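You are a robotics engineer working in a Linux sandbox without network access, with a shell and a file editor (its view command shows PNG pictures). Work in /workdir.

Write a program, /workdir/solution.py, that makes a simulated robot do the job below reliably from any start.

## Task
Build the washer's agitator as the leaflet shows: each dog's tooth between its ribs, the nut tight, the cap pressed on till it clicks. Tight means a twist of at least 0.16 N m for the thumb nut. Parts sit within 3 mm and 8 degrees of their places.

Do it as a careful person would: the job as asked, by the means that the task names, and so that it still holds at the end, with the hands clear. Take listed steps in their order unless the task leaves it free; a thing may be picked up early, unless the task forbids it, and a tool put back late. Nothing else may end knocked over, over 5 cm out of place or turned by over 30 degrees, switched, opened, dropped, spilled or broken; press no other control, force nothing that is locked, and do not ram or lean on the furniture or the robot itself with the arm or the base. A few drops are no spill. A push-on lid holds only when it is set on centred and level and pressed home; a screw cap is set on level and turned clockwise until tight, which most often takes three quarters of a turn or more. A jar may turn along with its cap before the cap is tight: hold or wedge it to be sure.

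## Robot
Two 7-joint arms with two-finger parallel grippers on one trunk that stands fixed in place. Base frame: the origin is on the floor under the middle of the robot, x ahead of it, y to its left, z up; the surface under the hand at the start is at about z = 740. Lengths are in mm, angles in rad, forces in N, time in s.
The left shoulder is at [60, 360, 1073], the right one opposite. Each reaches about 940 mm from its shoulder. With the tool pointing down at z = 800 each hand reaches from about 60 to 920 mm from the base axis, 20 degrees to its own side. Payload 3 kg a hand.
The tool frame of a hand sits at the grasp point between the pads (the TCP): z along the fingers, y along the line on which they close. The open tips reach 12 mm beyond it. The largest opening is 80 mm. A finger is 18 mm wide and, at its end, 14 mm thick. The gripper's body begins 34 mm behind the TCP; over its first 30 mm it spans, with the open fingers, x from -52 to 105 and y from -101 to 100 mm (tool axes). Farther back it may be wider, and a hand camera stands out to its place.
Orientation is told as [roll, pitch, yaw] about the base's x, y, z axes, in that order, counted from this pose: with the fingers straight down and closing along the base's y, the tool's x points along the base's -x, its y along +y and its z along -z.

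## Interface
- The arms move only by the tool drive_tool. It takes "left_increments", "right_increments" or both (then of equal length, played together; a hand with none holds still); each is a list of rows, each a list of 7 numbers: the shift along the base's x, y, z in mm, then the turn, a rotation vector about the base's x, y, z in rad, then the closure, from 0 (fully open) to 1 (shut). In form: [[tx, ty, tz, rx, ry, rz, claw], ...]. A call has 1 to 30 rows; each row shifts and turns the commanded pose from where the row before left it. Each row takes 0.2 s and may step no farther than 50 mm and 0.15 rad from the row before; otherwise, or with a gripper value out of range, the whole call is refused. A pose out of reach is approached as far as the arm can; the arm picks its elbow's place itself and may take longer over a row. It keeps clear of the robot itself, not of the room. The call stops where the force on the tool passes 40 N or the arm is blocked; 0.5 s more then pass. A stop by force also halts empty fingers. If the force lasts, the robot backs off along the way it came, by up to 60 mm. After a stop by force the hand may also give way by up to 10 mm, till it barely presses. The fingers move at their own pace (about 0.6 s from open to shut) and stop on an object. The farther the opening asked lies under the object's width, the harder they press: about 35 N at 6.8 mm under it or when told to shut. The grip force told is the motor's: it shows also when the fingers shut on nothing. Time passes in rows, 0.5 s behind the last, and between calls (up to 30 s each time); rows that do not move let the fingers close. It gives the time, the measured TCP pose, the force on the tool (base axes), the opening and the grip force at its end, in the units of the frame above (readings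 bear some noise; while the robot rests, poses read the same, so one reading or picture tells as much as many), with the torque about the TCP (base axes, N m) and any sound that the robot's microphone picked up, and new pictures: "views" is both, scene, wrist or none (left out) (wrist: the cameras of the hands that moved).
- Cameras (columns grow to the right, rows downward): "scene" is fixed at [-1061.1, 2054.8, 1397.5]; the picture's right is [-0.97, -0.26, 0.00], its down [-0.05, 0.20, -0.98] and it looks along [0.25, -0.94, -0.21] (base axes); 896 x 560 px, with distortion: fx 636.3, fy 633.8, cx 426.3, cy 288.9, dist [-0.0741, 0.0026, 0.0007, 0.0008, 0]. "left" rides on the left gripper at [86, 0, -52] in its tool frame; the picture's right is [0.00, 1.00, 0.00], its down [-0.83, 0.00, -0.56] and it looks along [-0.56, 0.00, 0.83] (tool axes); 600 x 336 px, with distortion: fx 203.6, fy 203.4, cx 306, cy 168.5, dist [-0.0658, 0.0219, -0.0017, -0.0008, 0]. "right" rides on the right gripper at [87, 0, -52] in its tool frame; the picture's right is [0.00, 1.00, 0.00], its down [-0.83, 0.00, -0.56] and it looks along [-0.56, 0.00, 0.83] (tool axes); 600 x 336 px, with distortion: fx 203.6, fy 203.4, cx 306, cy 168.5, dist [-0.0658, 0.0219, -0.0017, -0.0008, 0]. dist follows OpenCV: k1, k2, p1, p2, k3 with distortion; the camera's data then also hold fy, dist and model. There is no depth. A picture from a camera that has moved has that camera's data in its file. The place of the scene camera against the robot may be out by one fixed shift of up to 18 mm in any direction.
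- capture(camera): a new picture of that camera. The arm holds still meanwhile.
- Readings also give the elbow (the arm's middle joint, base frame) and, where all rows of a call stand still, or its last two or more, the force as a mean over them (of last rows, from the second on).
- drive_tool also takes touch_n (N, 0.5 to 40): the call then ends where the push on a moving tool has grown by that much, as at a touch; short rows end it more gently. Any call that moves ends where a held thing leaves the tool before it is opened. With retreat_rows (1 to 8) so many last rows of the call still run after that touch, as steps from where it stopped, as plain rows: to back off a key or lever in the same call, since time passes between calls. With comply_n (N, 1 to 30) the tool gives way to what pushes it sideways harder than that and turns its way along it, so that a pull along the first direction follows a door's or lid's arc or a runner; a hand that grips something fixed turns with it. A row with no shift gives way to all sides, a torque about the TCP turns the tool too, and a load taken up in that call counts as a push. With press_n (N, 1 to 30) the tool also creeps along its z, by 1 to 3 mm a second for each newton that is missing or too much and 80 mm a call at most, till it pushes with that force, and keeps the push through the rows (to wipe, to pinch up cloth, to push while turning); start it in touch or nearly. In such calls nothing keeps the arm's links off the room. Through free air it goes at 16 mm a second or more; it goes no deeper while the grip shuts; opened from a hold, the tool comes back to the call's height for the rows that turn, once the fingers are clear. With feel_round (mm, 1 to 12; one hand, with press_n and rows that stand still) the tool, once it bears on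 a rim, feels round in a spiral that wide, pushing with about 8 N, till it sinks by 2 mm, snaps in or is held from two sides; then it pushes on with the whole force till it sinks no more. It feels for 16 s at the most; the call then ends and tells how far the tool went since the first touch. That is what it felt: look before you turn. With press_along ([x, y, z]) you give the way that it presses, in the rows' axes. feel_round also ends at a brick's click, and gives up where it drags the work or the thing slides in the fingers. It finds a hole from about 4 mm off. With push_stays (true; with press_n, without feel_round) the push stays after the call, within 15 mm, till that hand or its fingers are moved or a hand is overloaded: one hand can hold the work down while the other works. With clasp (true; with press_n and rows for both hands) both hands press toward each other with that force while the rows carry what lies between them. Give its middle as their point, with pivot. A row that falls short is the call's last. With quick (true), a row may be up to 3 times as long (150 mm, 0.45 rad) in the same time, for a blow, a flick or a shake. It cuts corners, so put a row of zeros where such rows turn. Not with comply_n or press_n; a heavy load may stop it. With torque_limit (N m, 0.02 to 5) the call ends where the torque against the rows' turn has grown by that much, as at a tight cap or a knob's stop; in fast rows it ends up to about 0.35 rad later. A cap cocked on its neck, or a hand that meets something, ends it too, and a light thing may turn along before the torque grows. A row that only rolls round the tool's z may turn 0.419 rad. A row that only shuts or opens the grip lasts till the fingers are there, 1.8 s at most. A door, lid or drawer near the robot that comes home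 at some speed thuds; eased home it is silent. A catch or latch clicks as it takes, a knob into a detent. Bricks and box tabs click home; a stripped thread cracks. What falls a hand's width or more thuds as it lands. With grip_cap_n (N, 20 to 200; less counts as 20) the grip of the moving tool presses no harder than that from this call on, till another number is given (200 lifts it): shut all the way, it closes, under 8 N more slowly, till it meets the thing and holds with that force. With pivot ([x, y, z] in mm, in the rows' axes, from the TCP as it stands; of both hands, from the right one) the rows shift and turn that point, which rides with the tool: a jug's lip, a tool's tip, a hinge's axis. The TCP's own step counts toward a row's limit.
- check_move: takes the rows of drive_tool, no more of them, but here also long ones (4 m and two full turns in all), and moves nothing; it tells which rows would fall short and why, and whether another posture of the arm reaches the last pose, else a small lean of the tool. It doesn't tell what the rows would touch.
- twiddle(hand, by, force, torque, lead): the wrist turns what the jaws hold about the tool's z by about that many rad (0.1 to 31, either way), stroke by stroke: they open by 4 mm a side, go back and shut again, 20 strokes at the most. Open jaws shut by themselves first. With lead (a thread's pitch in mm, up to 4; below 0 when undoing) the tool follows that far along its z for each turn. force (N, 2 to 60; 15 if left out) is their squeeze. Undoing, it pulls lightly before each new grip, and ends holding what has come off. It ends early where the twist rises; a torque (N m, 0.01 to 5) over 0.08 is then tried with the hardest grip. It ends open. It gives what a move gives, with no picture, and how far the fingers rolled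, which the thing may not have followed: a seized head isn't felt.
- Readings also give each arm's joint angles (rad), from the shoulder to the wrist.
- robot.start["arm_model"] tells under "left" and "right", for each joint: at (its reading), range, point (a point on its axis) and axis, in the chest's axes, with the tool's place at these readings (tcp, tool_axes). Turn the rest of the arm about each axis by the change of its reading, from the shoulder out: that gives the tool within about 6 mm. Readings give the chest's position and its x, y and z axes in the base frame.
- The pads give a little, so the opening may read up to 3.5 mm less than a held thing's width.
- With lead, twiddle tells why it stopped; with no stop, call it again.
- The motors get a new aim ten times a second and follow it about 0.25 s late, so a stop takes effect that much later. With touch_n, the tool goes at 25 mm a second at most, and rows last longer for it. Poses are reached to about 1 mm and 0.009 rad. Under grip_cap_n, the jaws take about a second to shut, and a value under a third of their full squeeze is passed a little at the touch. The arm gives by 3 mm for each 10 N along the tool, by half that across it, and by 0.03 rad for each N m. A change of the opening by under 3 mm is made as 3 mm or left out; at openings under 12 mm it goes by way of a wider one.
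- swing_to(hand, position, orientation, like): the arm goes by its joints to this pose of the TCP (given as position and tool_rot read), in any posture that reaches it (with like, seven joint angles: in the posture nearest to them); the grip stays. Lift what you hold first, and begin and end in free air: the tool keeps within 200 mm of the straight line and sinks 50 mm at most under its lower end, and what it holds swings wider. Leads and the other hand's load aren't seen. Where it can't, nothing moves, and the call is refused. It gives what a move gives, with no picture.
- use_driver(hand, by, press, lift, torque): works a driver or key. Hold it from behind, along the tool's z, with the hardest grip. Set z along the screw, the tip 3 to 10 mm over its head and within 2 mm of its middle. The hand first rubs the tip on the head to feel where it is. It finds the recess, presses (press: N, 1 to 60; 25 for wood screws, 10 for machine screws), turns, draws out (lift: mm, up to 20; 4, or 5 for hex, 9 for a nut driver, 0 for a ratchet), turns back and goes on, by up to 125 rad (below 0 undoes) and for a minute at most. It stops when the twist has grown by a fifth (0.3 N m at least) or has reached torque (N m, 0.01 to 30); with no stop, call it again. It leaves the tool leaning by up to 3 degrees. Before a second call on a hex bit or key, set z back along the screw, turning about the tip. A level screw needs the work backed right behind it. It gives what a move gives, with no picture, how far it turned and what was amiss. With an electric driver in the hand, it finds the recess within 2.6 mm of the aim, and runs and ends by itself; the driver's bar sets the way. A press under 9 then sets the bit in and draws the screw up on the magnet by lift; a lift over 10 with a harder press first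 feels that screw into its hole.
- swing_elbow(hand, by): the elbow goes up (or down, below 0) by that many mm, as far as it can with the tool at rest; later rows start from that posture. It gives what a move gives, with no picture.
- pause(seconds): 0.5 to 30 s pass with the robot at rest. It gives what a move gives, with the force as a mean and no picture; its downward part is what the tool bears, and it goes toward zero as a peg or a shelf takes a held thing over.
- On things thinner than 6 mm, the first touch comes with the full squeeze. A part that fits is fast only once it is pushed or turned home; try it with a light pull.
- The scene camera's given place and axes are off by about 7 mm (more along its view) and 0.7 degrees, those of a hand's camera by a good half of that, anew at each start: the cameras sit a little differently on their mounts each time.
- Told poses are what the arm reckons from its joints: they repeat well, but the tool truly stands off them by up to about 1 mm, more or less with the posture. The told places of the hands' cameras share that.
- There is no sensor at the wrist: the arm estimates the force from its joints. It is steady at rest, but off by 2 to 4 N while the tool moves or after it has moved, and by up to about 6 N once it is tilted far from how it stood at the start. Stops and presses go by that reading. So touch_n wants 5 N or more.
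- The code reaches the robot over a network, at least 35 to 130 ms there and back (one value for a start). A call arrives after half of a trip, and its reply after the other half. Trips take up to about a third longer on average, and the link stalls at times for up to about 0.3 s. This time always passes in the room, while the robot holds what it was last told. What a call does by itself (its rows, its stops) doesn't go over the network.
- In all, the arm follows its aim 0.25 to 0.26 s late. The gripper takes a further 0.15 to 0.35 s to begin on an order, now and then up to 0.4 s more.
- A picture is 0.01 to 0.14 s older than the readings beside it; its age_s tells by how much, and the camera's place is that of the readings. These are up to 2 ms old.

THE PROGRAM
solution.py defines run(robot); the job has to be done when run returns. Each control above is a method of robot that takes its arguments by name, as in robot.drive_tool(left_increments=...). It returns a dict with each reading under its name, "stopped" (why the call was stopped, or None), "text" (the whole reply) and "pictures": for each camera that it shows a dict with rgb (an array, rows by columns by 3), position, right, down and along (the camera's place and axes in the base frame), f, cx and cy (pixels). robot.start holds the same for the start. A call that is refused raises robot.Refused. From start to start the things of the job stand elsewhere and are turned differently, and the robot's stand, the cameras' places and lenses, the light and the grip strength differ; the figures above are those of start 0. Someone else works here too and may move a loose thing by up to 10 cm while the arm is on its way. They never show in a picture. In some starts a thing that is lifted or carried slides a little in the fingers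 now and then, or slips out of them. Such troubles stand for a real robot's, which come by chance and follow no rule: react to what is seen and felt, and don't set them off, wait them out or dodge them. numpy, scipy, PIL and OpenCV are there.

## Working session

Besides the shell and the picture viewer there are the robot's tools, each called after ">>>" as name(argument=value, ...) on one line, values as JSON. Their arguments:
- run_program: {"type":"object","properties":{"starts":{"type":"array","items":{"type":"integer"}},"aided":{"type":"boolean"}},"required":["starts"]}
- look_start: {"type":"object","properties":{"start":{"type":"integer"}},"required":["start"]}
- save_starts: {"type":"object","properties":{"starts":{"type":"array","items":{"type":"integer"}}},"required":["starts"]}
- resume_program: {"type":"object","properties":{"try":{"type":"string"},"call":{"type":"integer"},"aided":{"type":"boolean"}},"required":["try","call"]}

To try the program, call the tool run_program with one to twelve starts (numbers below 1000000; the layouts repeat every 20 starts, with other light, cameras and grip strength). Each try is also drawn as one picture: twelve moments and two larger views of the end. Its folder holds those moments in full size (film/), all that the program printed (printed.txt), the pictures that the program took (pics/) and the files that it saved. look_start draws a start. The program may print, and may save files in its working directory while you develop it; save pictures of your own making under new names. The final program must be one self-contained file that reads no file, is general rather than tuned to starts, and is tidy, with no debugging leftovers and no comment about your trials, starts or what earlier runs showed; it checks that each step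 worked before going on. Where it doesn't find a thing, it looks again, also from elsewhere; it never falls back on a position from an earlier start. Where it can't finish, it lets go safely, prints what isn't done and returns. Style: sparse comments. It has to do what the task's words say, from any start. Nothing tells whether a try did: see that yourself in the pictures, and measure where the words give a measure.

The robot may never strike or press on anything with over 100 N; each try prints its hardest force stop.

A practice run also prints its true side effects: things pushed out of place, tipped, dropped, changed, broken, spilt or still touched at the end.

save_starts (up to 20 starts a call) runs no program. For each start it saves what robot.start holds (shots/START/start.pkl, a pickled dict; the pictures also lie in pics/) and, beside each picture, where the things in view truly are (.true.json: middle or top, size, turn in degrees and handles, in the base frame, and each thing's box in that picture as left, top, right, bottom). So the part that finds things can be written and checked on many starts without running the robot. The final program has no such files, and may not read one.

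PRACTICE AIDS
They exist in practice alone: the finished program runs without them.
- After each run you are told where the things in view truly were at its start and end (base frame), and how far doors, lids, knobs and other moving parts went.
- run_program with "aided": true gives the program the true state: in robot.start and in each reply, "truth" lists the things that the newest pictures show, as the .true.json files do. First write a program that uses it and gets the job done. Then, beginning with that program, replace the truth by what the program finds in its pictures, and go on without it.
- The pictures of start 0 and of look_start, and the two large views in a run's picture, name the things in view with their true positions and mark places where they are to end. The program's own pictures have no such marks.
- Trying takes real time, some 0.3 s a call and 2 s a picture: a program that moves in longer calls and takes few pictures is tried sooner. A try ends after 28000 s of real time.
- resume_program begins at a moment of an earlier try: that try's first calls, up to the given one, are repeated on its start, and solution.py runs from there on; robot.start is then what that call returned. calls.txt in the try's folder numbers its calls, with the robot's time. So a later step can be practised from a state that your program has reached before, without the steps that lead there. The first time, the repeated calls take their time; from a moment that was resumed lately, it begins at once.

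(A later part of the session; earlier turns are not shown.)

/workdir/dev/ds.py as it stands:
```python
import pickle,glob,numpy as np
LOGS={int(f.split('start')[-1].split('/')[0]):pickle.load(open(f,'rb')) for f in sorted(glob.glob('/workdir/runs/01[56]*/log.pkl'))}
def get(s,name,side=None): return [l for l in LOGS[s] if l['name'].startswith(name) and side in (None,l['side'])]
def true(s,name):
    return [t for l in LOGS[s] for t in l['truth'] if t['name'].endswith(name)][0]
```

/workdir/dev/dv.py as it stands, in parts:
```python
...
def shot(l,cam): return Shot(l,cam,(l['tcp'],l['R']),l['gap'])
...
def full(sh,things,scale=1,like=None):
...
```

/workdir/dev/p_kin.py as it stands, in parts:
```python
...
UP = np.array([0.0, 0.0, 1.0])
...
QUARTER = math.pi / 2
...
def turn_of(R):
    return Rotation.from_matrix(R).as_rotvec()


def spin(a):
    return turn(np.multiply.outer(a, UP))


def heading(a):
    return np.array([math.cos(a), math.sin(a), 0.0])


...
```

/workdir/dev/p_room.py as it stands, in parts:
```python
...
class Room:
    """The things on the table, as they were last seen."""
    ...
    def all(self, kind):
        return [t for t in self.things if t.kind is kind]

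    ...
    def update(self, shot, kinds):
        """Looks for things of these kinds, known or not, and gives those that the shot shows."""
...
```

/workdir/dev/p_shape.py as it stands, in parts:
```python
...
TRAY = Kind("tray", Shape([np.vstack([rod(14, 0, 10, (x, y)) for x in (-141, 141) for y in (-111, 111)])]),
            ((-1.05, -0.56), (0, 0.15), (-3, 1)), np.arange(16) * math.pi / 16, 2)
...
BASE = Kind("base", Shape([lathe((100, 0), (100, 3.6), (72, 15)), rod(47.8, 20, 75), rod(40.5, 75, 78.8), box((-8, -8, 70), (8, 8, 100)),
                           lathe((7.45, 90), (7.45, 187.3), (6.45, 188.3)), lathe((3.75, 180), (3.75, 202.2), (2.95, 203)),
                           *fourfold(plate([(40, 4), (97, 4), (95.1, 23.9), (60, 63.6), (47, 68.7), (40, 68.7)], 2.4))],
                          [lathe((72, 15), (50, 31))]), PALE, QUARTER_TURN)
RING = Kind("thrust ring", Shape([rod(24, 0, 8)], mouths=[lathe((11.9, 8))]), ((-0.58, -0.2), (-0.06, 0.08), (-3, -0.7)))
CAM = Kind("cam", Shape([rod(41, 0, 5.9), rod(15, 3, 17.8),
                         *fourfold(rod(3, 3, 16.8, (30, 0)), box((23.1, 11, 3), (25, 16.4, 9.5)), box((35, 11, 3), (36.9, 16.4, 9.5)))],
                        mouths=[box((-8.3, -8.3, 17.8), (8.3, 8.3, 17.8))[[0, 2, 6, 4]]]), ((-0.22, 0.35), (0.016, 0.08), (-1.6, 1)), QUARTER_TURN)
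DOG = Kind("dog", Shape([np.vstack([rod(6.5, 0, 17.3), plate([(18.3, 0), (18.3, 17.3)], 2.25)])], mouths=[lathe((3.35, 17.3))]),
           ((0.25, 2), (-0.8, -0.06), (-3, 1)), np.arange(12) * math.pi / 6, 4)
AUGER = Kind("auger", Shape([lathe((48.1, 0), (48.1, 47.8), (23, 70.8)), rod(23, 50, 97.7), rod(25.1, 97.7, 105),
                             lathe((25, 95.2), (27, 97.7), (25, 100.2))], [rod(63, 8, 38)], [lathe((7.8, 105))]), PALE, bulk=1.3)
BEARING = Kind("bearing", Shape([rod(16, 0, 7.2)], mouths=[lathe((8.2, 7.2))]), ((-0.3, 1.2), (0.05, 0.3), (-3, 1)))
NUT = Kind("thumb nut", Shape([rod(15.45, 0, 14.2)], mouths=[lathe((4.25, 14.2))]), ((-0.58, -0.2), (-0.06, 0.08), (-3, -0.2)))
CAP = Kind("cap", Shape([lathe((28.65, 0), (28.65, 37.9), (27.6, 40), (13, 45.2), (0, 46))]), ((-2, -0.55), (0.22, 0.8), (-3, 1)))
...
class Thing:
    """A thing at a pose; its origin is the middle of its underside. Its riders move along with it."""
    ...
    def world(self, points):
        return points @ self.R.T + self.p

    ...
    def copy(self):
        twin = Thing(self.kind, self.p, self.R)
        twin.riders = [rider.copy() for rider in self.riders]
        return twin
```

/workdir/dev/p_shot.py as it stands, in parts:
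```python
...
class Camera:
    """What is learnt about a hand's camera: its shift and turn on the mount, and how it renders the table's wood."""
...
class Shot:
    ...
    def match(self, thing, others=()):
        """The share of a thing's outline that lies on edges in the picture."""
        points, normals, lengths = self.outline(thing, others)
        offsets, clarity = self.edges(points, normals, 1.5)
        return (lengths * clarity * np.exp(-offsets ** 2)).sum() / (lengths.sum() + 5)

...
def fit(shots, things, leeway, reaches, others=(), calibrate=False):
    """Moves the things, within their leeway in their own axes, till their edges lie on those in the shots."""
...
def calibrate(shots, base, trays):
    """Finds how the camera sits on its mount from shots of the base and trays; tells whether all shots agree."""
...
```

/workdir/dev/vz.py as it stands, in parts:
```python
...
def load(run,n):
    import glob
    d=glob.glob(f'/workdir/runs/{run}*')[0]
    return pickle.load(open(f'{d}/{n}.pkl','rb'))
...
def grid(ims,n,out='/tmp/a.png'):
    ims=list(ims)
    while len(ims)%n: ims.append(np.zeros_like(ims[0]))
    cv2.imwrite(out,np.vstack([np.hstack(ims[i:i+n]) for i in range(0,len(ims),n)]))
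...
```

```bash
cd /workdir/dev; export OMP_NUM_THREADS=1 OPENBLAS_NUM_THREADS=1; cat > t8.py <<'EOF'
from dv import *
from vz import load
cams={}
for side in('left','right'):
    cam=cams[side]=Camera(); room=Room(); room.update(shot(get(0,'wide',side)[0],cam),(TRAY,BASE))
    calibrate([shot(l,cam) for l in get(0,'base',side) if l['name'][-1] in '012345'],room.all(BASE)[0],room.all(TRAY)); cam.doubt=0.7
    B=room.all(BASE)[0]
ims=[]
SEAT={RING:78.8,CAM:87.8,AUGER:75.3,BEARING:180.3,NUT:188.3}
def assembly(kinds):
    b=B.copy()
    for k in kinds: b.riders.append(Thing(k,b.p+UP*SEAT[k],b.R))
    return b
cases=[('008','ring',['held','hover','mid','low'],RING,44,2.5,16,[]),('009','cam',['hover','mid','low'],CAM,44,2.5,22.6,[RING]),
 ('010','dog0',['high'],DOG,20,-2,22.4,[RING,CAM]),('010','dog1',['high'],DOG,20,-2,22.4,[RING,CAM]),('010','dog2',['high'],DOG,20,-2,22.4,[RING,CAM]),
 ('011','aug',['grip','high','side','over','1','3'],AUGER,0,0,100,[RING,CAM]),('012','brg',['grip','high','over','3'],BEARING,0,0,13.5,[AUGER]),('012','nut',['grip','high','over','3'],NUT,0,0,14.5,[AUGER,BEARING]),('013','cap',['grip','high','over','3','4'],CAP,0,0,32,[AUGER,BEARING,NUT])]
for run,n,names,kind,tilt,out,up,on in cases:
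    for m in names:
        l=load(run,n+'_'+m); sh=shot(l,cams['left' if kind in(RING,CAM,DOG) else 'right'])
        az=math.atan2(l['R'][1,1],l['R'][0,1])-QUARTER
        p=l['tcp']-heading(az)*out-UP*up; yaw=az
        if kind is DOG: yaw=az+QUARTER; p=p-6*heading(yaw)
        t=Thing(kind,p,spin(yaw)); b=assembly(on); ref=t.copy()
        fit([sh],[t],[3,3,3,0.005,0.005,0.05*(len(kind.yaws)>1)],(5,3,2,1.5,1.5),[b])
        u=ref.copy(); fit([sh],[u],[5,5,5,0.1,0.1,0.05*(len(kind.yaws)>1)],(5,3,2,1.5,1.5,1.5,1.5),[b])
        fit([sh],[b],[5,5,3,0.002,0.002,0.05],(5,3,2,1.5,1.5),[t])
        Z=spin(az); ax=b.world(UP*(t.p[2]-b.p[2]))
        print(n,m,'part',((t.p-ref.p)@Z).round(2),round(sh.match(t,[b]),2),'loose',((u.p-ref.p)@Z).round(2),np.degrees(turn_of(u.R@ref.R.T)@Z).round(1),round(sh.match(u,[b]),2),'base',((b.p-B.p)@Z).round(2),round(sh.match(b,[t]),2),'rel',((t.p-ax)@Z).round(2)[:2],round(t.p[2]-b.p[2],1))
        if m in('hover','high','over','side') and n not in('dog1','dog2'): ims.append(full(sh,[t,b],2)[100:600,350:850])
grid(ims[:12],4)
EOF
python3 t8.py
```

```text
ring held part [ 0.55 -0.46  0.09] 0.68 loose [ 0.62 -0.38 -0.1 ] [ 1.6 -1.2  0.1] 0.67 base [1.55 0.08 0.61] 0.89 rel [  45.79 -267.72] 44.1
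ring hover part [ 0.35 -1.05  1.22] 0.92 loose [ 0.3  -1.04  1.34] [0.3 0.5 0. ] 0.92 base [ 1.12 -1.24  0.57] 0.72 rel [ 0.03 -1.21] 219.6
ring mid part [ 0.02 -0.84  1.36] 0.93 loose [-0.15 -0.86  1.7 ] [-0.3  1.5 -0. ] 0.92 base [ 0.94 -1.03  0.77] 0.78 rel [ 0.71 -1.35] 134.9
ring low part [ 0.23 -1.34  0.52] 0.64 loose [ 0.16 -1.02  1.46] [-6.1 -0.8 -0. ] 0.68 base [ 0.97 -1.28  0.53] 0.88 rel [ 0.39 -0.99] 93.9
cam hover part [1.3  0.68 1.24] 0.75 loose [1.31 0.68 1.23] [-0.1 -0.3 -0.2] 0.75 base [0.59 1.32 0.4 ] 0.87 rel [ 0.27 -0.3 ] 218.5
cam mid part [1.56 0.5  1.13] 0.77 loose [1.57 0.5  1.12] [ 0.1 -0.2 -0.3] 0.77 base [0.85 0.98 0.42] 0.79 rel [-0.04  0.24] 118.5
cam low part [1.67 0.61 0.93] 0.77 loose [1.69 0.61 0.92] [ 0.2 -0.2 -0.3] 0.77 base [1.01 1.09 0.55] 0.75 rel [ 0.34 -0.13] 88.7
dog0 high part [ 1.54 -0.76  1.02] 0.75 loose [ 1.62 -0.71  0.67] [-0.1  1.1 -1.4] 0.76 base [ 0.34 -0.75  0.24] 0.8 rel [32.24 -0.08] 222.3
dog1 high part [ 0.59 -0.16  0.07] 0.73 loose [ 1.25 -0.25 -1.34] [ 0.5  3.3 -0.9] 0.8 base [-1.07 -0.41  0.26] 0.81 rel [32.37  0.27] 221.6
dog2 high part [0.24 0.82 0.1 ] 0.79 loose [ 0.87  0.58 -0.76] [-0.1  2.  -0.6] 0.74 base [-0.74  1.14 -0.07] 0.77 rel [30.64  0.27] 221.4
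aug grip part [-0.6  -0.07  1.35] 0.75 loose [-0.59 -0.07  1.36] [ 0.  -0.2 -0. ] 0.74 base [0. 0. 0.] 0.0 rel [ 132.51 -336.49] 5.2
aug high part [-1.1   0.55 -0.08] 0.12 loose [-0.21 -0.91 -0.67] [-0.8  0.4 -0. ] 0.13 base [-1.3   0.11  1.76] 0.75 rel [ 133.64 -335.95] 122.3
aug side part [-1.43 -0.87 -0.03] 0.36 loose [-1.84 -0.92 -0.15] [-0.1  1.   0. ] 0.35 base [-0.79  0.27 -0.1 ] 0.71 rel [-80.79 -41.05] 159.5
aug over part [-0.66  0.14  1.3 ] 0.75 loose [-0.65  0.13  1.3 ] [ 0.  -0.2  0. ] 0.75 base [-0.26  0.42 -0.39] 0.86 rel [-0.64 -0.31] 235.4
aug 1 part [-0.69  0.04  1.12] 0.76 loose [-0.68  0.04  1.12] [ 0.  -0.2 -0. ] 0.76 base [-0.02  0.2  -0.14] 0.88 rel [-0.56  0.22] 161.5
aug 3 part [-0.84  0.02  1.02] 0.77 loose [-0.83  0.03  1.04] [ 0.  -0.1  0. ] 0.77 base [-0.21  0.12  0.97] 0.81 rel [-0.32  0.53] 75.1
brg grip part [-1.68 -0.28  2.34] 0.77 loose [-0.92 -0.26  1.81] [ 0.1 -1.1  0. ] 0.78 base [-1.01 -0.98  0.52] 0.51 rel [  -2.24 -262.43] 5.9
brg high part [-1.49  0.2   1.67] 0.1 loose [-0.88  0.47  0.32] [1.2 2.3 0. ] 0.1 base [-0.54  0.08  1.65] 0.77 rel [  -2.57 -262.89] 110.5
brg over part [-0.67 -0.13  1.59] 0.78 loose [ 0.12 -0.14  1.06] [ 0.2 -1.3  0. ] 0.8 base [-0.23  0.28  0.57] 0.8 rel [0.85 0.09] 215.5
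brg 3 part [-1.03 -0.14  1.86] 0.84 loose [-0.55 -0.14  1.55] [ 0.2 -0.9  0. ] 0.85 base [-0.07  0.18  0.9 ] 0.78 rel [ 0.63 -0.18] 186.6
nut grip part [-0.52 -0.37  2.59] 0.74 loose [-0.48 -0.31  2.56] [ 0.3 -0.1  0. ] 0.74 base [0. 0. 0.] 0.0 rel [ -27.37 -330.8 ] 6.7
nut high part [-0.26 -1.1   1.06] 0.04 loose [-0.13 -1.13  1.04] [-0.7 -0.2  0. ] 0.04 base [-0.47  1.07  1.4 ] 0.85 rel [ -25.94 -333.31] 110.0
nut over part [ 0.52 -0.46  1.68] 0.82 loose [ 0.86 -0.43  1.49] [ 0.1 -0.8  0. ] 0.82 base [-0.27 -0.    0.46] 0.76 rel [ 1.2  -0.23] 215.4
nut 3 part [-0.29 -0.49  1.91] 0.77 loose [-0.12 -0.47  1.82] [ 0.1 -0.4  0. ] 0.77 base [-0.12  0.02  0.78] 0.76 rel [ 0.07 -0.58] 197.6
cap grip part [-0.94 -0.09  2.23] 0.82 loose [-0.87 -0.09  2.19] [ 0.2 -0.6  0. ] 0.8 base [0. 0. 0.] 0.0 rel [   1.04 -405.42] 6.2
cap high part [ 0.74  0.31 -0.1 ] 0.1 loose [0.08 0.47 0.45] [-0.2  1.9 -0. ] 0.11 base [-0.94  0.19  2.09] 0.82 rel [   3.47 -406.14] 120.1
cap over part [-0.39  0.01  1.36] 0.86 loose [-0.08  0.02  1.26] [ 0.2 -1.5  0. ] 0.9 base [-0.43  0.15  0.54] 0.79 rel [ 0.49 -0.3 ] 219.2
cap 3 part [-0.47  0.01  1.5 ] 0.85 loose [-0.08  0.04  1.38] [ 0.2 -1.6 -0. ] 0.9 base [-0.39 -0.01  0.8 ] 0.86 rel [ 0.36 -0.31] 174.1
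cap 4 part [-0.79 -0.18  2.65] 0.85 loose [-0.58 -0.19  2.63] [-0.2 -0.9  0. ] 0.87 base [-0.29  0.14  0.91] 0.87 rel [ 0.57 -0.13] 173.0
```

View /tmp/a.png

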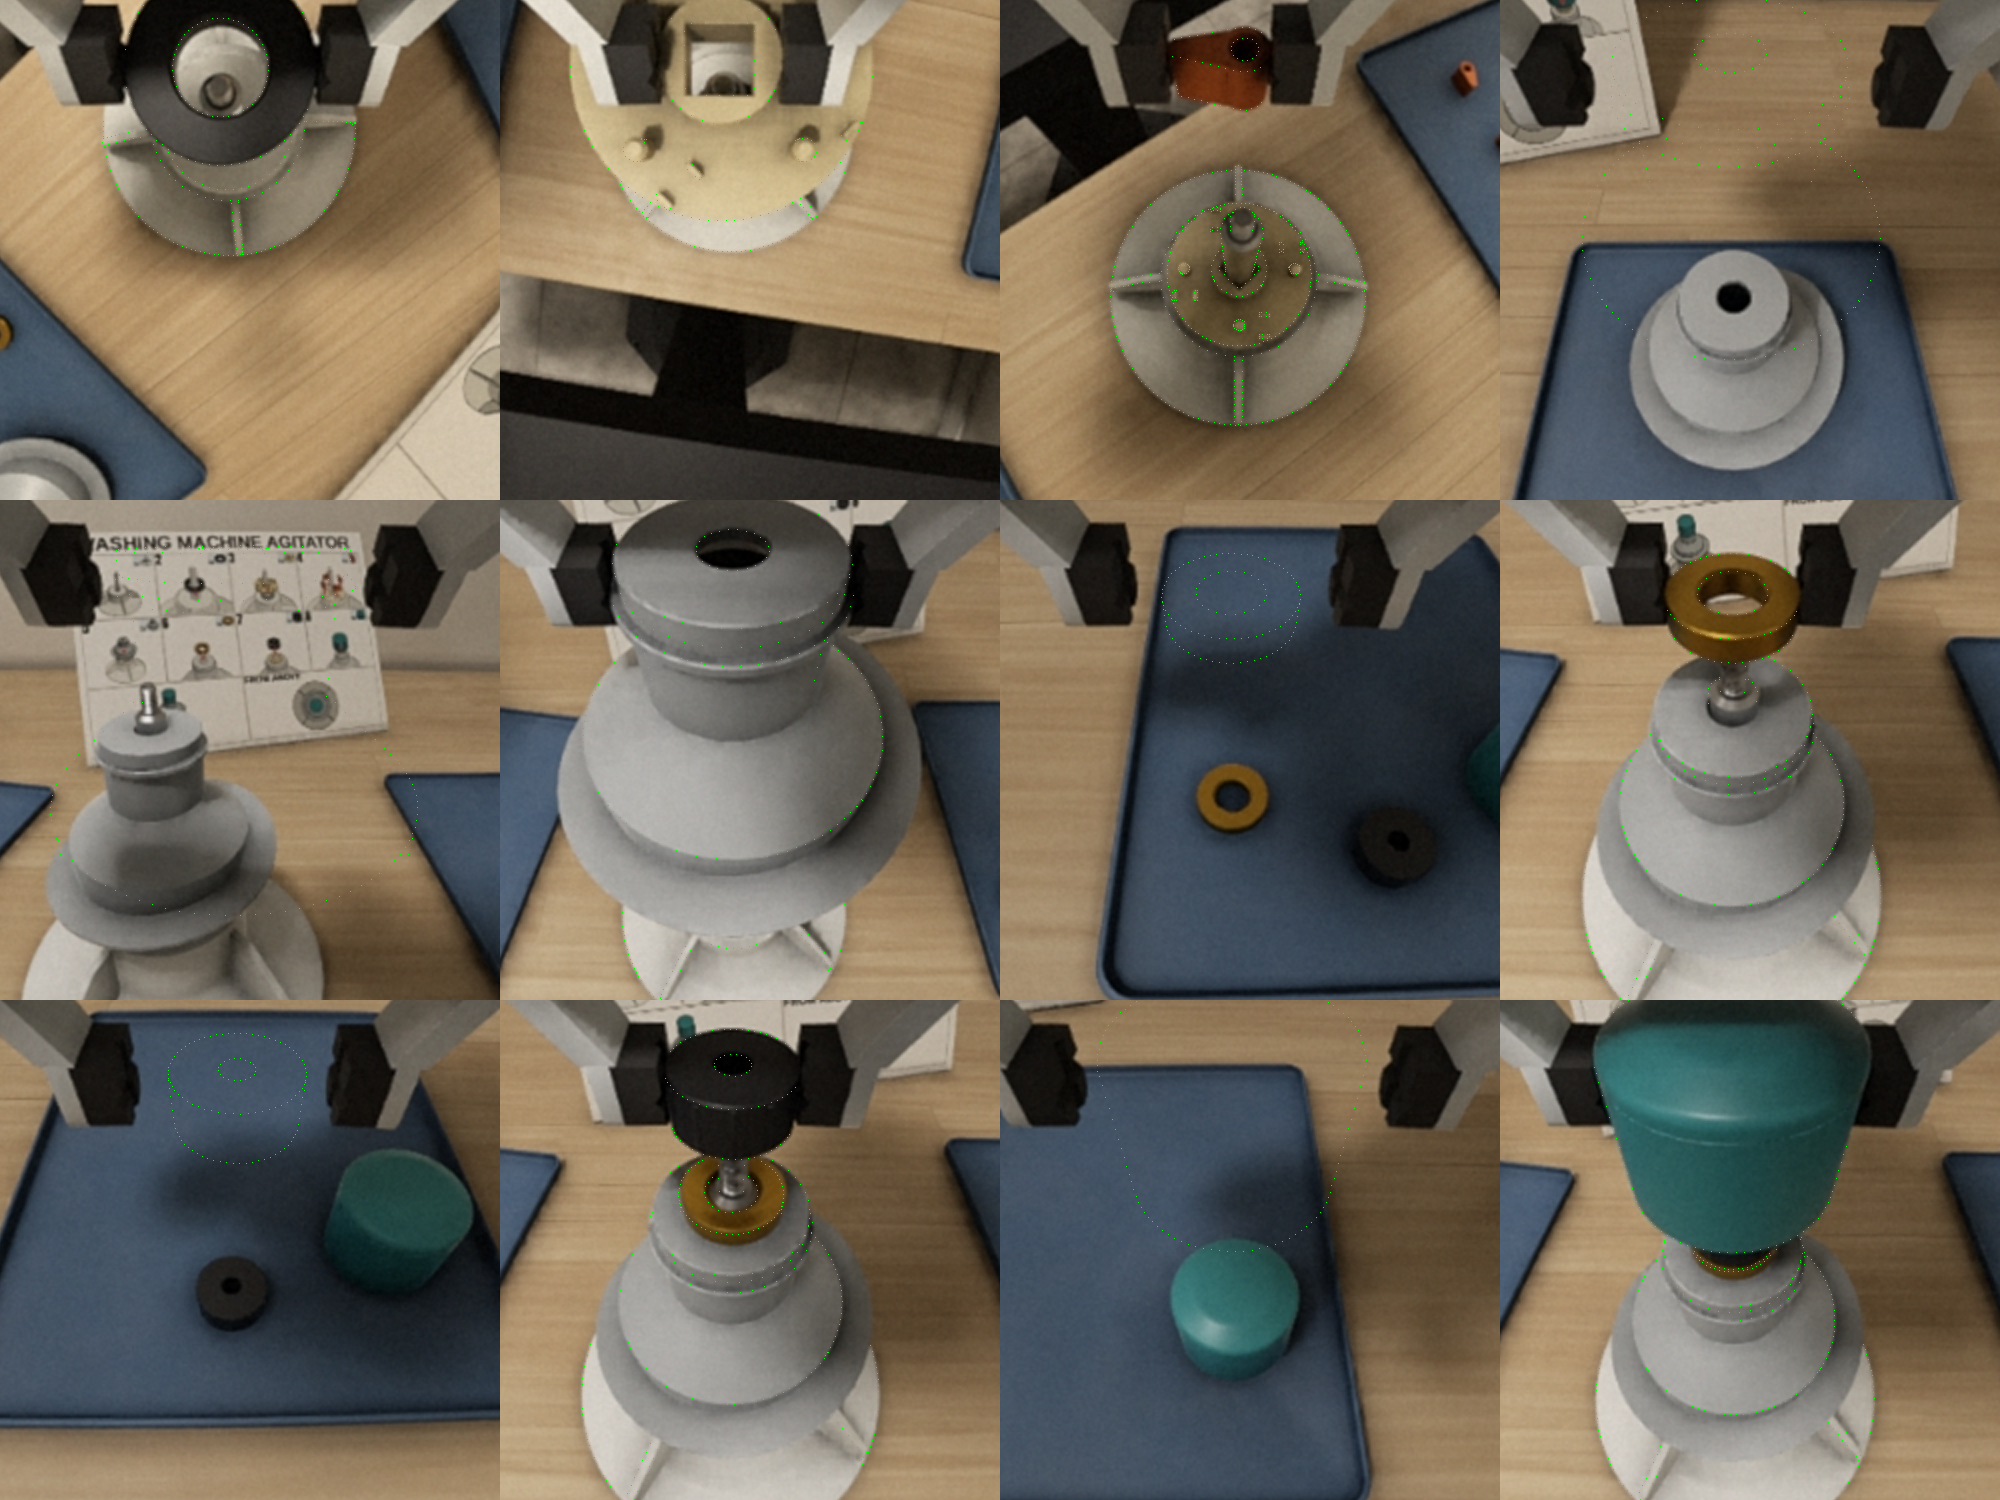

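```bash
cd /workdir/dev; grep -h -A12 "twiddle" ../runs/012_start0/calls.txt | head -20; tail -30 ../runs/012_start0/printed.txt | cut -c1-420; ls ../runs/012_start0; grep -n "heard" -r ../runs/013_start0/printed.txt | cut -c1-400 | head -3
```

```text
141 271.3 s twiddle
142 271.4 s capture
143 336.7 s twiddle
144 336.7 s capture
145 375.4 s twiddle
146 375.5 s capture
right_elbow: [161.1, -276.1, 1372.0]
chest position: [-0.1, 0.0, 1073.0]
chest axes: [[1.0, 0.0, 0.0], [0.0, 1.0, 0.0], [0.0, 0.0, 1.0]]
fingers rolled: 15.708
strokes: 6
tw t 375.4 p [448.4  19.3 943.8] cmd [447.8  19.1 950.9] rot [0.002, 0.011, 0.838] gap 46.7 0.0 F [2.  1.  1.4] [-0.19, 0.28, 0.23] the twist at the wrist rose to the torque asked for ['fingers rolled: 5.445', 'strokes: 4', 'stopped: the twist at the wrist rose to the torque asked for']
time_s: 375.4
left_position: [449.6, 399.9, 1080.5]
left_tool_rot: [0.003, 0.0, 0.0]
left_wrist_force: [0.8, -0.2, -0.8]
left_mean force: [0.89, -0.13, -0.8]
left_ft_torque: [-0.16, -0.03, 0.05]
left_finger_gap: 32.2
left_grip_force: 0.0
left_joint angles: [1.161, -1.047, -1.002, 2.464, -0.826, 1.475, 0.6]
left_elbow: [23.0, 617.9, 1269.0]
right_position: [448.4, 19.3, 943.8]
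right_tool_rot: [0.002, 0.011, 0.838]
right_wrist_force: [2.0, 1.0, 1.4]
right_mean force: [2.22, 0.98, 1.26]
right_ft_torque: [-0.19, 0.28, 0.23]
right_finger_gap: 46.7
right_grip_force: 0.0
right_joint angles: [0.403, 0.171, 0.374, 2.217, -0.087, 0.777, -0.003]
right_elbow: [166.9, -280.9, 1371.2]
chest position: [-0.1, 0.0, 1073.0]
chest axes: [[1.0, 0.0, 0.0], [0.0, 1.0, 0.0], [0.0, 0.0, 1.0]]
fingers rolled: 5.445
strokes: 4
stopped: the twist at the wrist rose to the torque asked for
brg_3.pkl
brg_after.pkl
brg_grip.pkl
brg_high.pkl
brg_over.pkl
brg_pre.pkl
calls.txt
film
film.png
nut_3.pkl
nut_grip.pkl
nut_high.pkl
nut_over.pkl
nut_pre.pkl
nut_t0.pkl
nut_t1.pkl
nut_t2.pkl
pics
printed.txt
solution.py
26:press t 420.9 p [448.4  19.5 944.3] cmd [448.1  19.  939.4] rot [0.0, -0.002, 0.005] gap 56.4 35.2 F [-2.4 -3.2 11.5] [0.2, -0.16, 0.17] None ['heard: snap']
```

```bash
cd /workdir/dev; ls -la; cat p_kin.py
```

```text
total 212
drwxr-xr-x 4 agent agent  4096 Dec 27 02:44 .
drwxr-xr-x 7 agent agent  4096 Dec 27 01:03 ..
-rw-r--r-- 1 agent agent 55682 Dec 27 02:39 W.pkl
-rw-r--r-- 1 agent agent  1545 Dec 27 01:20 am.py
-rw-r--r-- 1 agent agent  4649 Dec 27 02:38 ba.py
drwxr-xr-x 2 agent agent  4096 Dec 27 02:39 ba_old
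-rw-r--r-- 1 agent agent  3356 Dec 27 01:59 d_collect.py
-rw-r--r-- 1 agent agent  2532 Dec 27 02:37 dims.py
-rw-r--r-- 1 agent agent   379 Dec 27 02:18 ds.py
-rw-r--r-- 1 agent agent  3504 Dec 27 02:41 dv.py
-rw-r--r-- 1 agent agent  4816 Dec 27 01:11 fit.py
-rw-r--r-- 1 agent agent  2552 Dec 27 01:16 lib1.py
-rw-r--r-- 1 agent agent  1043 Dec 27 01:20 lib2.py
drwxr-xr-x 2 agent agent  4096 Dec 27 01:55 old
-rw-r--r-- 1 agent agent   938 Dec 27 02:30 p_dims.py
-rw-r--r-- 1 agent agent  7113 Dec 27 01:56 p_hand.py
-rw-r--r-- 1 agent agent  5411 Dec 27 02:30 p_kin.py
-rw-r--r-- 1 agent agent  5479 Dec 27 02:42 p_room.py
-rw-r--r-- 1 agent agent  7958 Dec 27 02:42 p_shape.py
-rw-r--r-- 1 agent agent  9158 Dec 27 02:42 p_shot.py
-rw-r--r-- 1 agent agent  1097 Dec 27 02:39 par.json
-rw-r--r-- 1 agent agent   484 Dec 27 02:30 t1.py
-rw-r--r-- 1 agent agent   663 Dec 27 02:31 t2.py
-rw-r--r-- 1 agent agent   402 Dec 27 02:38 t3.py
-rw-r--r-- 1 agent agent   318 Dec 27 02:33 t4.py
-rw-r--r-- 1 agent agent  1622 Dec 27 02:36 t5.py
-rw-r--r-- 1 agent agent   501 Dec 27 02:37 t6.py
-rw-r--r-- 1 agent agent   929 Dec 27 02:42 t7.py
-rw-r--r-- 1 agent agent  2203 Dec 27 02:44 t8.py
-rw-r--r-- 1 agent agent  1031 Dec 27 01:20 t_kin.py
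-rw-r--r-- 1 agent agent  2297 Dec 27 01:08 vz.py
-rw-r--r-- 1 agent agent   470 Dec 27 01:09 x_cam.pkl
"""Builds the washer's agitator: thrust ring, cam, four dogs, auger, bearing, thumb nut and cap.

Lengths are in mm and angles in rad. A pose is a pair (point, axes). A station is a pose of the
tool given as (x, y, z, azimuth, tilt): the hand leans by the tilt towards the azimuth.
"""
import itertools
import math
from dataclasses import dataclass

import cv2
import numpy as np
from scipy.spatial import ConvexHull
from scipy.spatial.transform import Rotation

TABLE = 740.0
UP = np.array([0.0, 0.0, 1.0])
DOWNWARD = np.diag([-1.0, 1.0, -1.0])
QUARTER = math.pi / 2
rad = math.radians


class Upset(Exception):
    """A step did not go as planned."""


# ---------------------------------------------------------------- geometry

def turn(v):
    return Rotation.from_rotvec(v).as_matrix()


def turn_of(R):
    return Rotation.from_matrix(R).as_rotvec()


def spin(a):
    return turn(np.multiply.outer(a, UP))


def heading(a):
    return np.array([math.cos(a), math.sin(a), 0.0])


def wrap(a, period=2 * math.pi):
    return (a + period / 2) % period - period / 2


def pose_of(station):
    return station[..., :3], spin(station[..., 3]) @ turn(np.multiply.outer(station[..., 4], [0, 1.0, 0])) @ DOWNWARD


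def raised(station, by):
    return station + [0, 0, by, 0, 0]


def between(stations, reach, angle):
    """Stations at most so far apart along the straight legs of one route, or of a batch of routes."""
    steps = []
    for k in range(stations.shape[-2] - 1):
        a, d = stations[..., k, :], stations[..., k + 1, :] - stations[..., k, :]
        n = max(np.linalg.norm(d[..., :3], axis=-1).max() / reach, np.linalg.norm(d[..., 3:], axis=-1).max() / angle)
        steps += [a + d * (i + 1) / math.ceil(n) for i in range(math.ceil(n))]
    return steps


class Chain:
    """An arm's kinematics, on batches of joint angles."""

    def __init__(self, model, chest):
        self.at = np.array(model["at"])
        self.low, self.high = np.array(model["range"]).T
        self.points = np.array(model["point"]) + chest
        self.axes = np.array(model["axis"])
        self.axes /= np.linalg.norm(self.axes, axis=1, keepdims=True)
        self.tcp = np.array(model["tcp"]) + chest
        self.tool = Rotation.from_matrix(np.array(model["tool_axes"]).T).as_matrix()
        self.side = np.sign(self.points[0, 1])

    def forward(self, q):
        """The tool's pose, and each joint's point and axis."""
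        R, t = np.tile(np.eye(3), (len(q), 1, 1)), np.zeros((len(q), 3))
        points, axes = [], []
        for i in range(7):
            p, a = R @ self.points[i] + t, R @ self.axes[i]
            Q = turn(a * (q[:, i:i + 1] - self.at[i]))
            R, t = Q @ R, (Q @ (t - p)[..., None])[..., 0] + p
            points.append(p)
            axes.append(a)
        return R @ self.tcp + t, R @ self.tool, np.stack(points, 1), np.stack(axes, 1)

    def inverse(self, q, p, R, rounds, weights=1.0):
        """Least joint motion towards a pose, as the arm does it, and whether that gets there."""
        for _ in range(rounds):
            at, now, points, axes = self.forward(q)
            miss = np.c_[(p - at) / 300, turn_of(R @ now.transpose(0, 2, 1))]
            J = np.concatenate([np.cross(axes, at[:, None] - points) / 300, axes], 2) * np.reshape(weights, (-1, 1))
            step = (J @ np.linalg.solve(J.transpose(0, 2, 1) @ J + 1e-4 * np.eye(6), miss[..., None]))[..., 0]
            q = np.clip(q + step / np.maximum(1, abs(step).max(1, keepdims=True) / 0.4), self.low, self.high)
        return q, abs(miss).max(1) < 0.01

    def postures(self, stations):
        """Several postures for each of the stations, and the number of the station that each belongs to."""
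        seeds = np.array([[-0.7 * q3, 0.3, q3, 2.0, 0.0, 1.1, q7] for q3 in np.arange(-1.5, 1.6, 0.5) for q7 in (-2.9, -0.8, 1.3)])
        owner = np.repeat(np.arange(len(stations)), len(seeds))
        p, R = pose_of(stations[owner])
        q = np.tile(seeds, (len(stations), 1))
        q[:, 0] -= self.side * np.arctan2(p[:, 1] - self.points[0, 1], p[:, 0] - self.points[0, 0])
        q, _ = self.inverse(q, p, R, 20, np.array([1, 1, 0.05, 1, 1, 1, 1]))
        q, reached = self.inverse(q, p, R, 5)
        distinct = np.unique(np.c_[owner, np.round(q[:, [2, 6]] * 2)][reached], axis=0, return_index=True)[1]
        return q[reached][distinct], owner[reached][distinct]

    def ease(self, q, room):
        """How far postures keep from joint limits, singular stretches, the trunk and the room (rad, or alike)."""
        p, R, points, _ = self.forward(q)
        elbow, wrist = points[:, 3], points[:, 5]
        links = np.stack([p - 140 * R[..., 2], points[:, 6], wrist, (3 * wrist + elbow) / 4, (wrist + elbow) / 2], 1)
        return np.min([np.minimum(q - self.low, self.high - q).min(1), q[:, 5] - 0.1, q[:, 3] - 0.45,
                       (elbow[:, 2] - 1080) / 250, (self.side * elbow[:, 1] - 130) / 200, (660 - abs(elbow[:, 1])) / 200,
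                       (room.distance(links).min(1) - 60) / 80], axis=0)

    def follow(self, q, routes, room):
        """The least ease of postures that are driven along their routes."""
        least = np.full(len(q), np.inf)
        for step in between(routes, 60, 0.3):
            q, reached = self.inverse(q, *pose_of(step), 4)
            least = np.minimum(least, np.where(reached, self.ease(q, room), -1))
        return least
```

```bash
cd /workdir/dev; cat p_shape.py
```

```text
# ---------------------------------------------------------------- shapes

def lathe(*profile, at=(0.0, 0.0)):
    """Corners of a round solid with a convex profile of (radius, height) pairs."""
    sides = 4 * math.ceil(2 * math.sqrt(max(r for r, _ in profile)))
    a = np.arange(sides) * 2 * math.pi / sides
    return np.vstack([np.c_[at[0] + r * np.cos(a), at[1] + r * np.sin(a), np.full(sides, z)] for r, z in profile])


def rod(radius, foot, top, at=(0.0, 0.0)):
    return lathe((radius, foot), (radius, top), at=at)


def box(low, high):
    return np.array(list(itertools.product(*zip(low, high))), float)


def plate(profile, half):
    """Corners of a solid with a profile of (x, z) pairs, so far to either side of y = 0."""
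    return np.array([(x, y, z) for x, z in profile for y in (-half, half)], float)


def fourfold(*solids):
    """Copies of the solids on the four diagonals."""
    return [solid @ spin((k + 0.5) * QUARTER).T for k in range(4) for solid in solids]


class Shape:
    """A union of convex solids, each given by its corners. Plain ones show no edges; mouths are rims of holes."""

    def __init__(self, solids, plain=(), mouths=()):
        self.solids = [*solids, *plain]
        self.low, self.high = np.vstack(self.solids).min(0), np.vstack(self.solids).max(0)
        self.planes = [np.unique(ConvexHull(corners).equations.round(5), axis=0) for corners in self.solids]
        edges = [[a, b, UP, UP] for mouth in mouths for a, b in zip(mouth, np.roll(mouth, 1, axis=0))]
        for corners in solids:
            hull = ConvexHull(corners)
            for i, k in np.argwhere(hull.neighbors > np.arange(len(hull.neighbors))[:, None]):
                faces = hull.equations[[i, hull.neighbors[i, k]], :3]
                if faces[0] @ faces[1] < 0.99999:
                    edges.append([*corners[np.delete(hull.simplices[i], k)], *faces])
        a, b, one, other = np.array(edges).transpose(1, 0, 2)
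        count = np.ceil(np.linalg.norm(b - a, axis=1) / (1.5 + np.linalg.norm(self.high - self.low) / 60)).astype(int)
        of = np.repeat(np.arange(len(count)), count)
        self.spans = ((b - a) / count[:, None])[of]
        self.points = a[of] + self.spans * np.concatenate([np.arange(n) + 0.5 for n in count])[:, None]
        self.faces = np.stack([one, other])[:, of]
        bend = (one * other).sum(1)[of]
        self.sharp = (bend < 0.7) | (bend == 1)
        self.middle = (solids[0].min(0) + solids[0].max(0)) / 2
        self.size = (solids[0].max(0) - solids[0].min(0))[:2].min()

    def skin(self, scale, count=40):
        """Points along the edges of the first solid, drawn in or out from its middle."""
        own = np.flatnonzero(abs((self.points @ self.planes[0][:, :3].T + self.planes[0][:, 3]).max(1)) < 0.01)
        lengths = np.cumsum(np.linalg.norm(self.spans[own], axis=1) * self.sharp[own])
        picked = own[np.searchsorted(lengths, (np.arange(count) + 0.5) / count * lengths[-1])]
        return self.middle + (self.points[picked] - self.middle) * scale

    def distance(self, points):
        outside = np.linalg.norm(points - np.clip(points, self.low, self.high), axis=-1)
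        near = outside < 100
        close = np.c_[points[near], np.ones(near.sum())].astype(np.float32)
        outside[near] = np.min([(planes.astype(np.float32) @ close.T).max(0) for planes in self.planes], axis=0)
        return outside

    def hides(self, points, eye, margin):
        """Which of the points lie behind or in the solids, as seen from the eye."""
        hidden = np.zeros(len(points), bool)
        for planes in self.planes:
            here = points @ planes[:, :3].T + planes[:, 3] - margin
            slope = planes[:, :3] @ eye + planes[:, 3] - margin - here + 1e-9
            cross = -here / slope
            hidden |= np.where(slope < 0, cross, 0).max(1).clip(0) < np.where(slope > 0, cross, 1).min(1).clip(None, 1)
        return hidden

    def outline(self, eye):
        """Points of the edges that show from the eye, and the piece of edge that each stands for."""
        front = ((eye - self.points) * self.faces).sum(2) > 0
        shown = np.flatnonzero((front[0] != front[1]) | (front[0] & self.sharp))
        shown = shown[~self.hides(self.points[shown], eye, -0.2)]
        return self.points[shown], self.spans[shown]


@dataclass(eq=False)
class Kind:
    """A kind of thing. Its colour is given as ranges of warmth, greenness and brightness beside the table's wood,
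    and its bulk is how much wider than its first solid it looks."""
    name: str
    shape: Shape
    colour: tuple
    yaws: tuple = (0.0,)
    count: int = 1
    bulk: float = 1.0


PALE = ((-0.5, -0.16), (-0.03, 0.06), (-0.9, 1))
QUARTER_TURN = np.arange(12) * QUARTER / 12
TRAY_FLOOR = 4.0
TRAY = Kind("tray", Shape([np.vstack([rod(14, 0, 10, (x, y)) for x in (-141, 141) for y in (-111, 111)])]),
            ((-1.05, -0.56), (0, 0.15), (-3, 1)), np.arange(16) * math.pi / 16, 2)
LEAFLET = Kind("leaflet", Shape([plate([(0, 3), (3, 1), (154, 265), (151, 267)], 211)], [plate([(10, 0), (193, 0), (154, 260)], 190)]),
               PALE, np.arange(-5, 6) * 0.12)
BASE = Kind("base", Shape([lathe((100, 0), (100, 3.6), (72, 15)), rod(47.8, 20, 75), rod(40.5, 75, 78.8), box((-8, -8, 70), (8, 8, 100)),
                           lathe((7.45, 90), (7.45, 187.3), (6.45, 188.3)), lathe((3.75, 180), (3.75, 202.2), (2.95, 203)),
                           *fourfold(plate([(40, 4), (97, 4), (95.1, 23.9), (60, 63.6), (47, 68.7), (40, 68.7)], 2.4))],
                          [lathe((72, 15), (50, 31))]), PALE, QUARTER_TURN)
RING = Kind("thrust ring", Shape([rod(24, 0, 8)], mouths=[lathe((11.9, 8))]), ((-0.58, -0.2), (-0.06, 0.08), (-3, -0.7)))
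CAM = Kind("cam", Shape([rod(41, 0, 5.9), rod(15, 3, 17.8),
                         *fourfold(rod(3, 3, 16.8, (30, 0)), box((23.1, 11, 3), (25, 16.4, 9.5)), box((35, 11, 3), (36.9, 16.4, 9.5)))],
                        mouths=[box((-8.3, -8.3, 17.8), (8.3, 8.3, 17.8))[[0, 2, 6, 4]]]), ((-0.22, 0.35), (0.016, 0.08), (-1.6, 1)), QUARTER_TURN)
DOG = Kind("dog", Shape([np.vstack([rod(6.5, 0, 17.3), plate([(18.3, 0), (18.3, 17.3)], 2.25)])], mouths=[lathe((3.35, 17.3))]),
           ((0.25, 2), (-0.8, -0.06), (-3, 1)), np.arange(12) * math.pi / 6, 4)
AUGER = Kind("auger", Shape([lathe((48.1, 0), (48.1, 47.8), (23, 70.8)), rod(23, 50, 97.7), rod(25.1, 97.7, 105),
                             lathe((25, 95.2), (27, 97.7), (25, 100.2))], [rod(63, 8, 38)], [lathe((7.8, 105))]), PALE, bulk=1.3)
BEARING = Kind("bearing", Shape([rod(16, 0, 7.2)], mouths=[lathe((8.2, 7.2))]), ((-0.3, 1.2), (0.05, 0.3), (-3, 1)))
NUT = Kind("thumb nut", Shape([rod(15.45, 0, 14.2)], mouths=[lathe((4.25, 14.2))]), ((-0.58, -0.2), (-0.06, 0.08), (-3, -0.2)))
CAP = Kind("cap", Shape([lathe((28.65, 0), (28.65, 37.9), (27.6, 40), (13, 45.2), (0, 46))]), ((-2, -0.55), (0.22, 0.8), (-3, 1)))
KINDS = (TRAY, BASE, LEAFLET, AUGER, CAM, CAP, RING, NUT, BEARING, DOG)


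class Thing:
    """A thing at a pose; its origin is the middle of its underside. Its riders move along with it."""

    def __init__(self, kind, p, R):
        self.kind, self.shape, self.p, self.R = kind, kind.shape, np.array(p, float), R
        self.riders = []

    @property
    def yaw(self):
        return math.atan2(self.R[1, 0], self.R[0, 0])

    @property
    def parts(self):
        return [self] + [part for rider in self.riders for part in rider.parts]

    def local(self, points):
        return (points - self.p) @ self.R

    def world(self, points):
        return points @ self.R.T + self.p

    def put(self, p, R):
        origin, change = self.p, R @ self.R.T
        for part in self.parts:
            part.p, part.R = p + change @ (part.p - origin), turn(turn_of(change @ part.R))
        return self

    def copy(self):
        twin = Thing(self.kind, self.p, self.R)
        twin.riders = [rider.copy() for rider in self.riders]
        return twin
```

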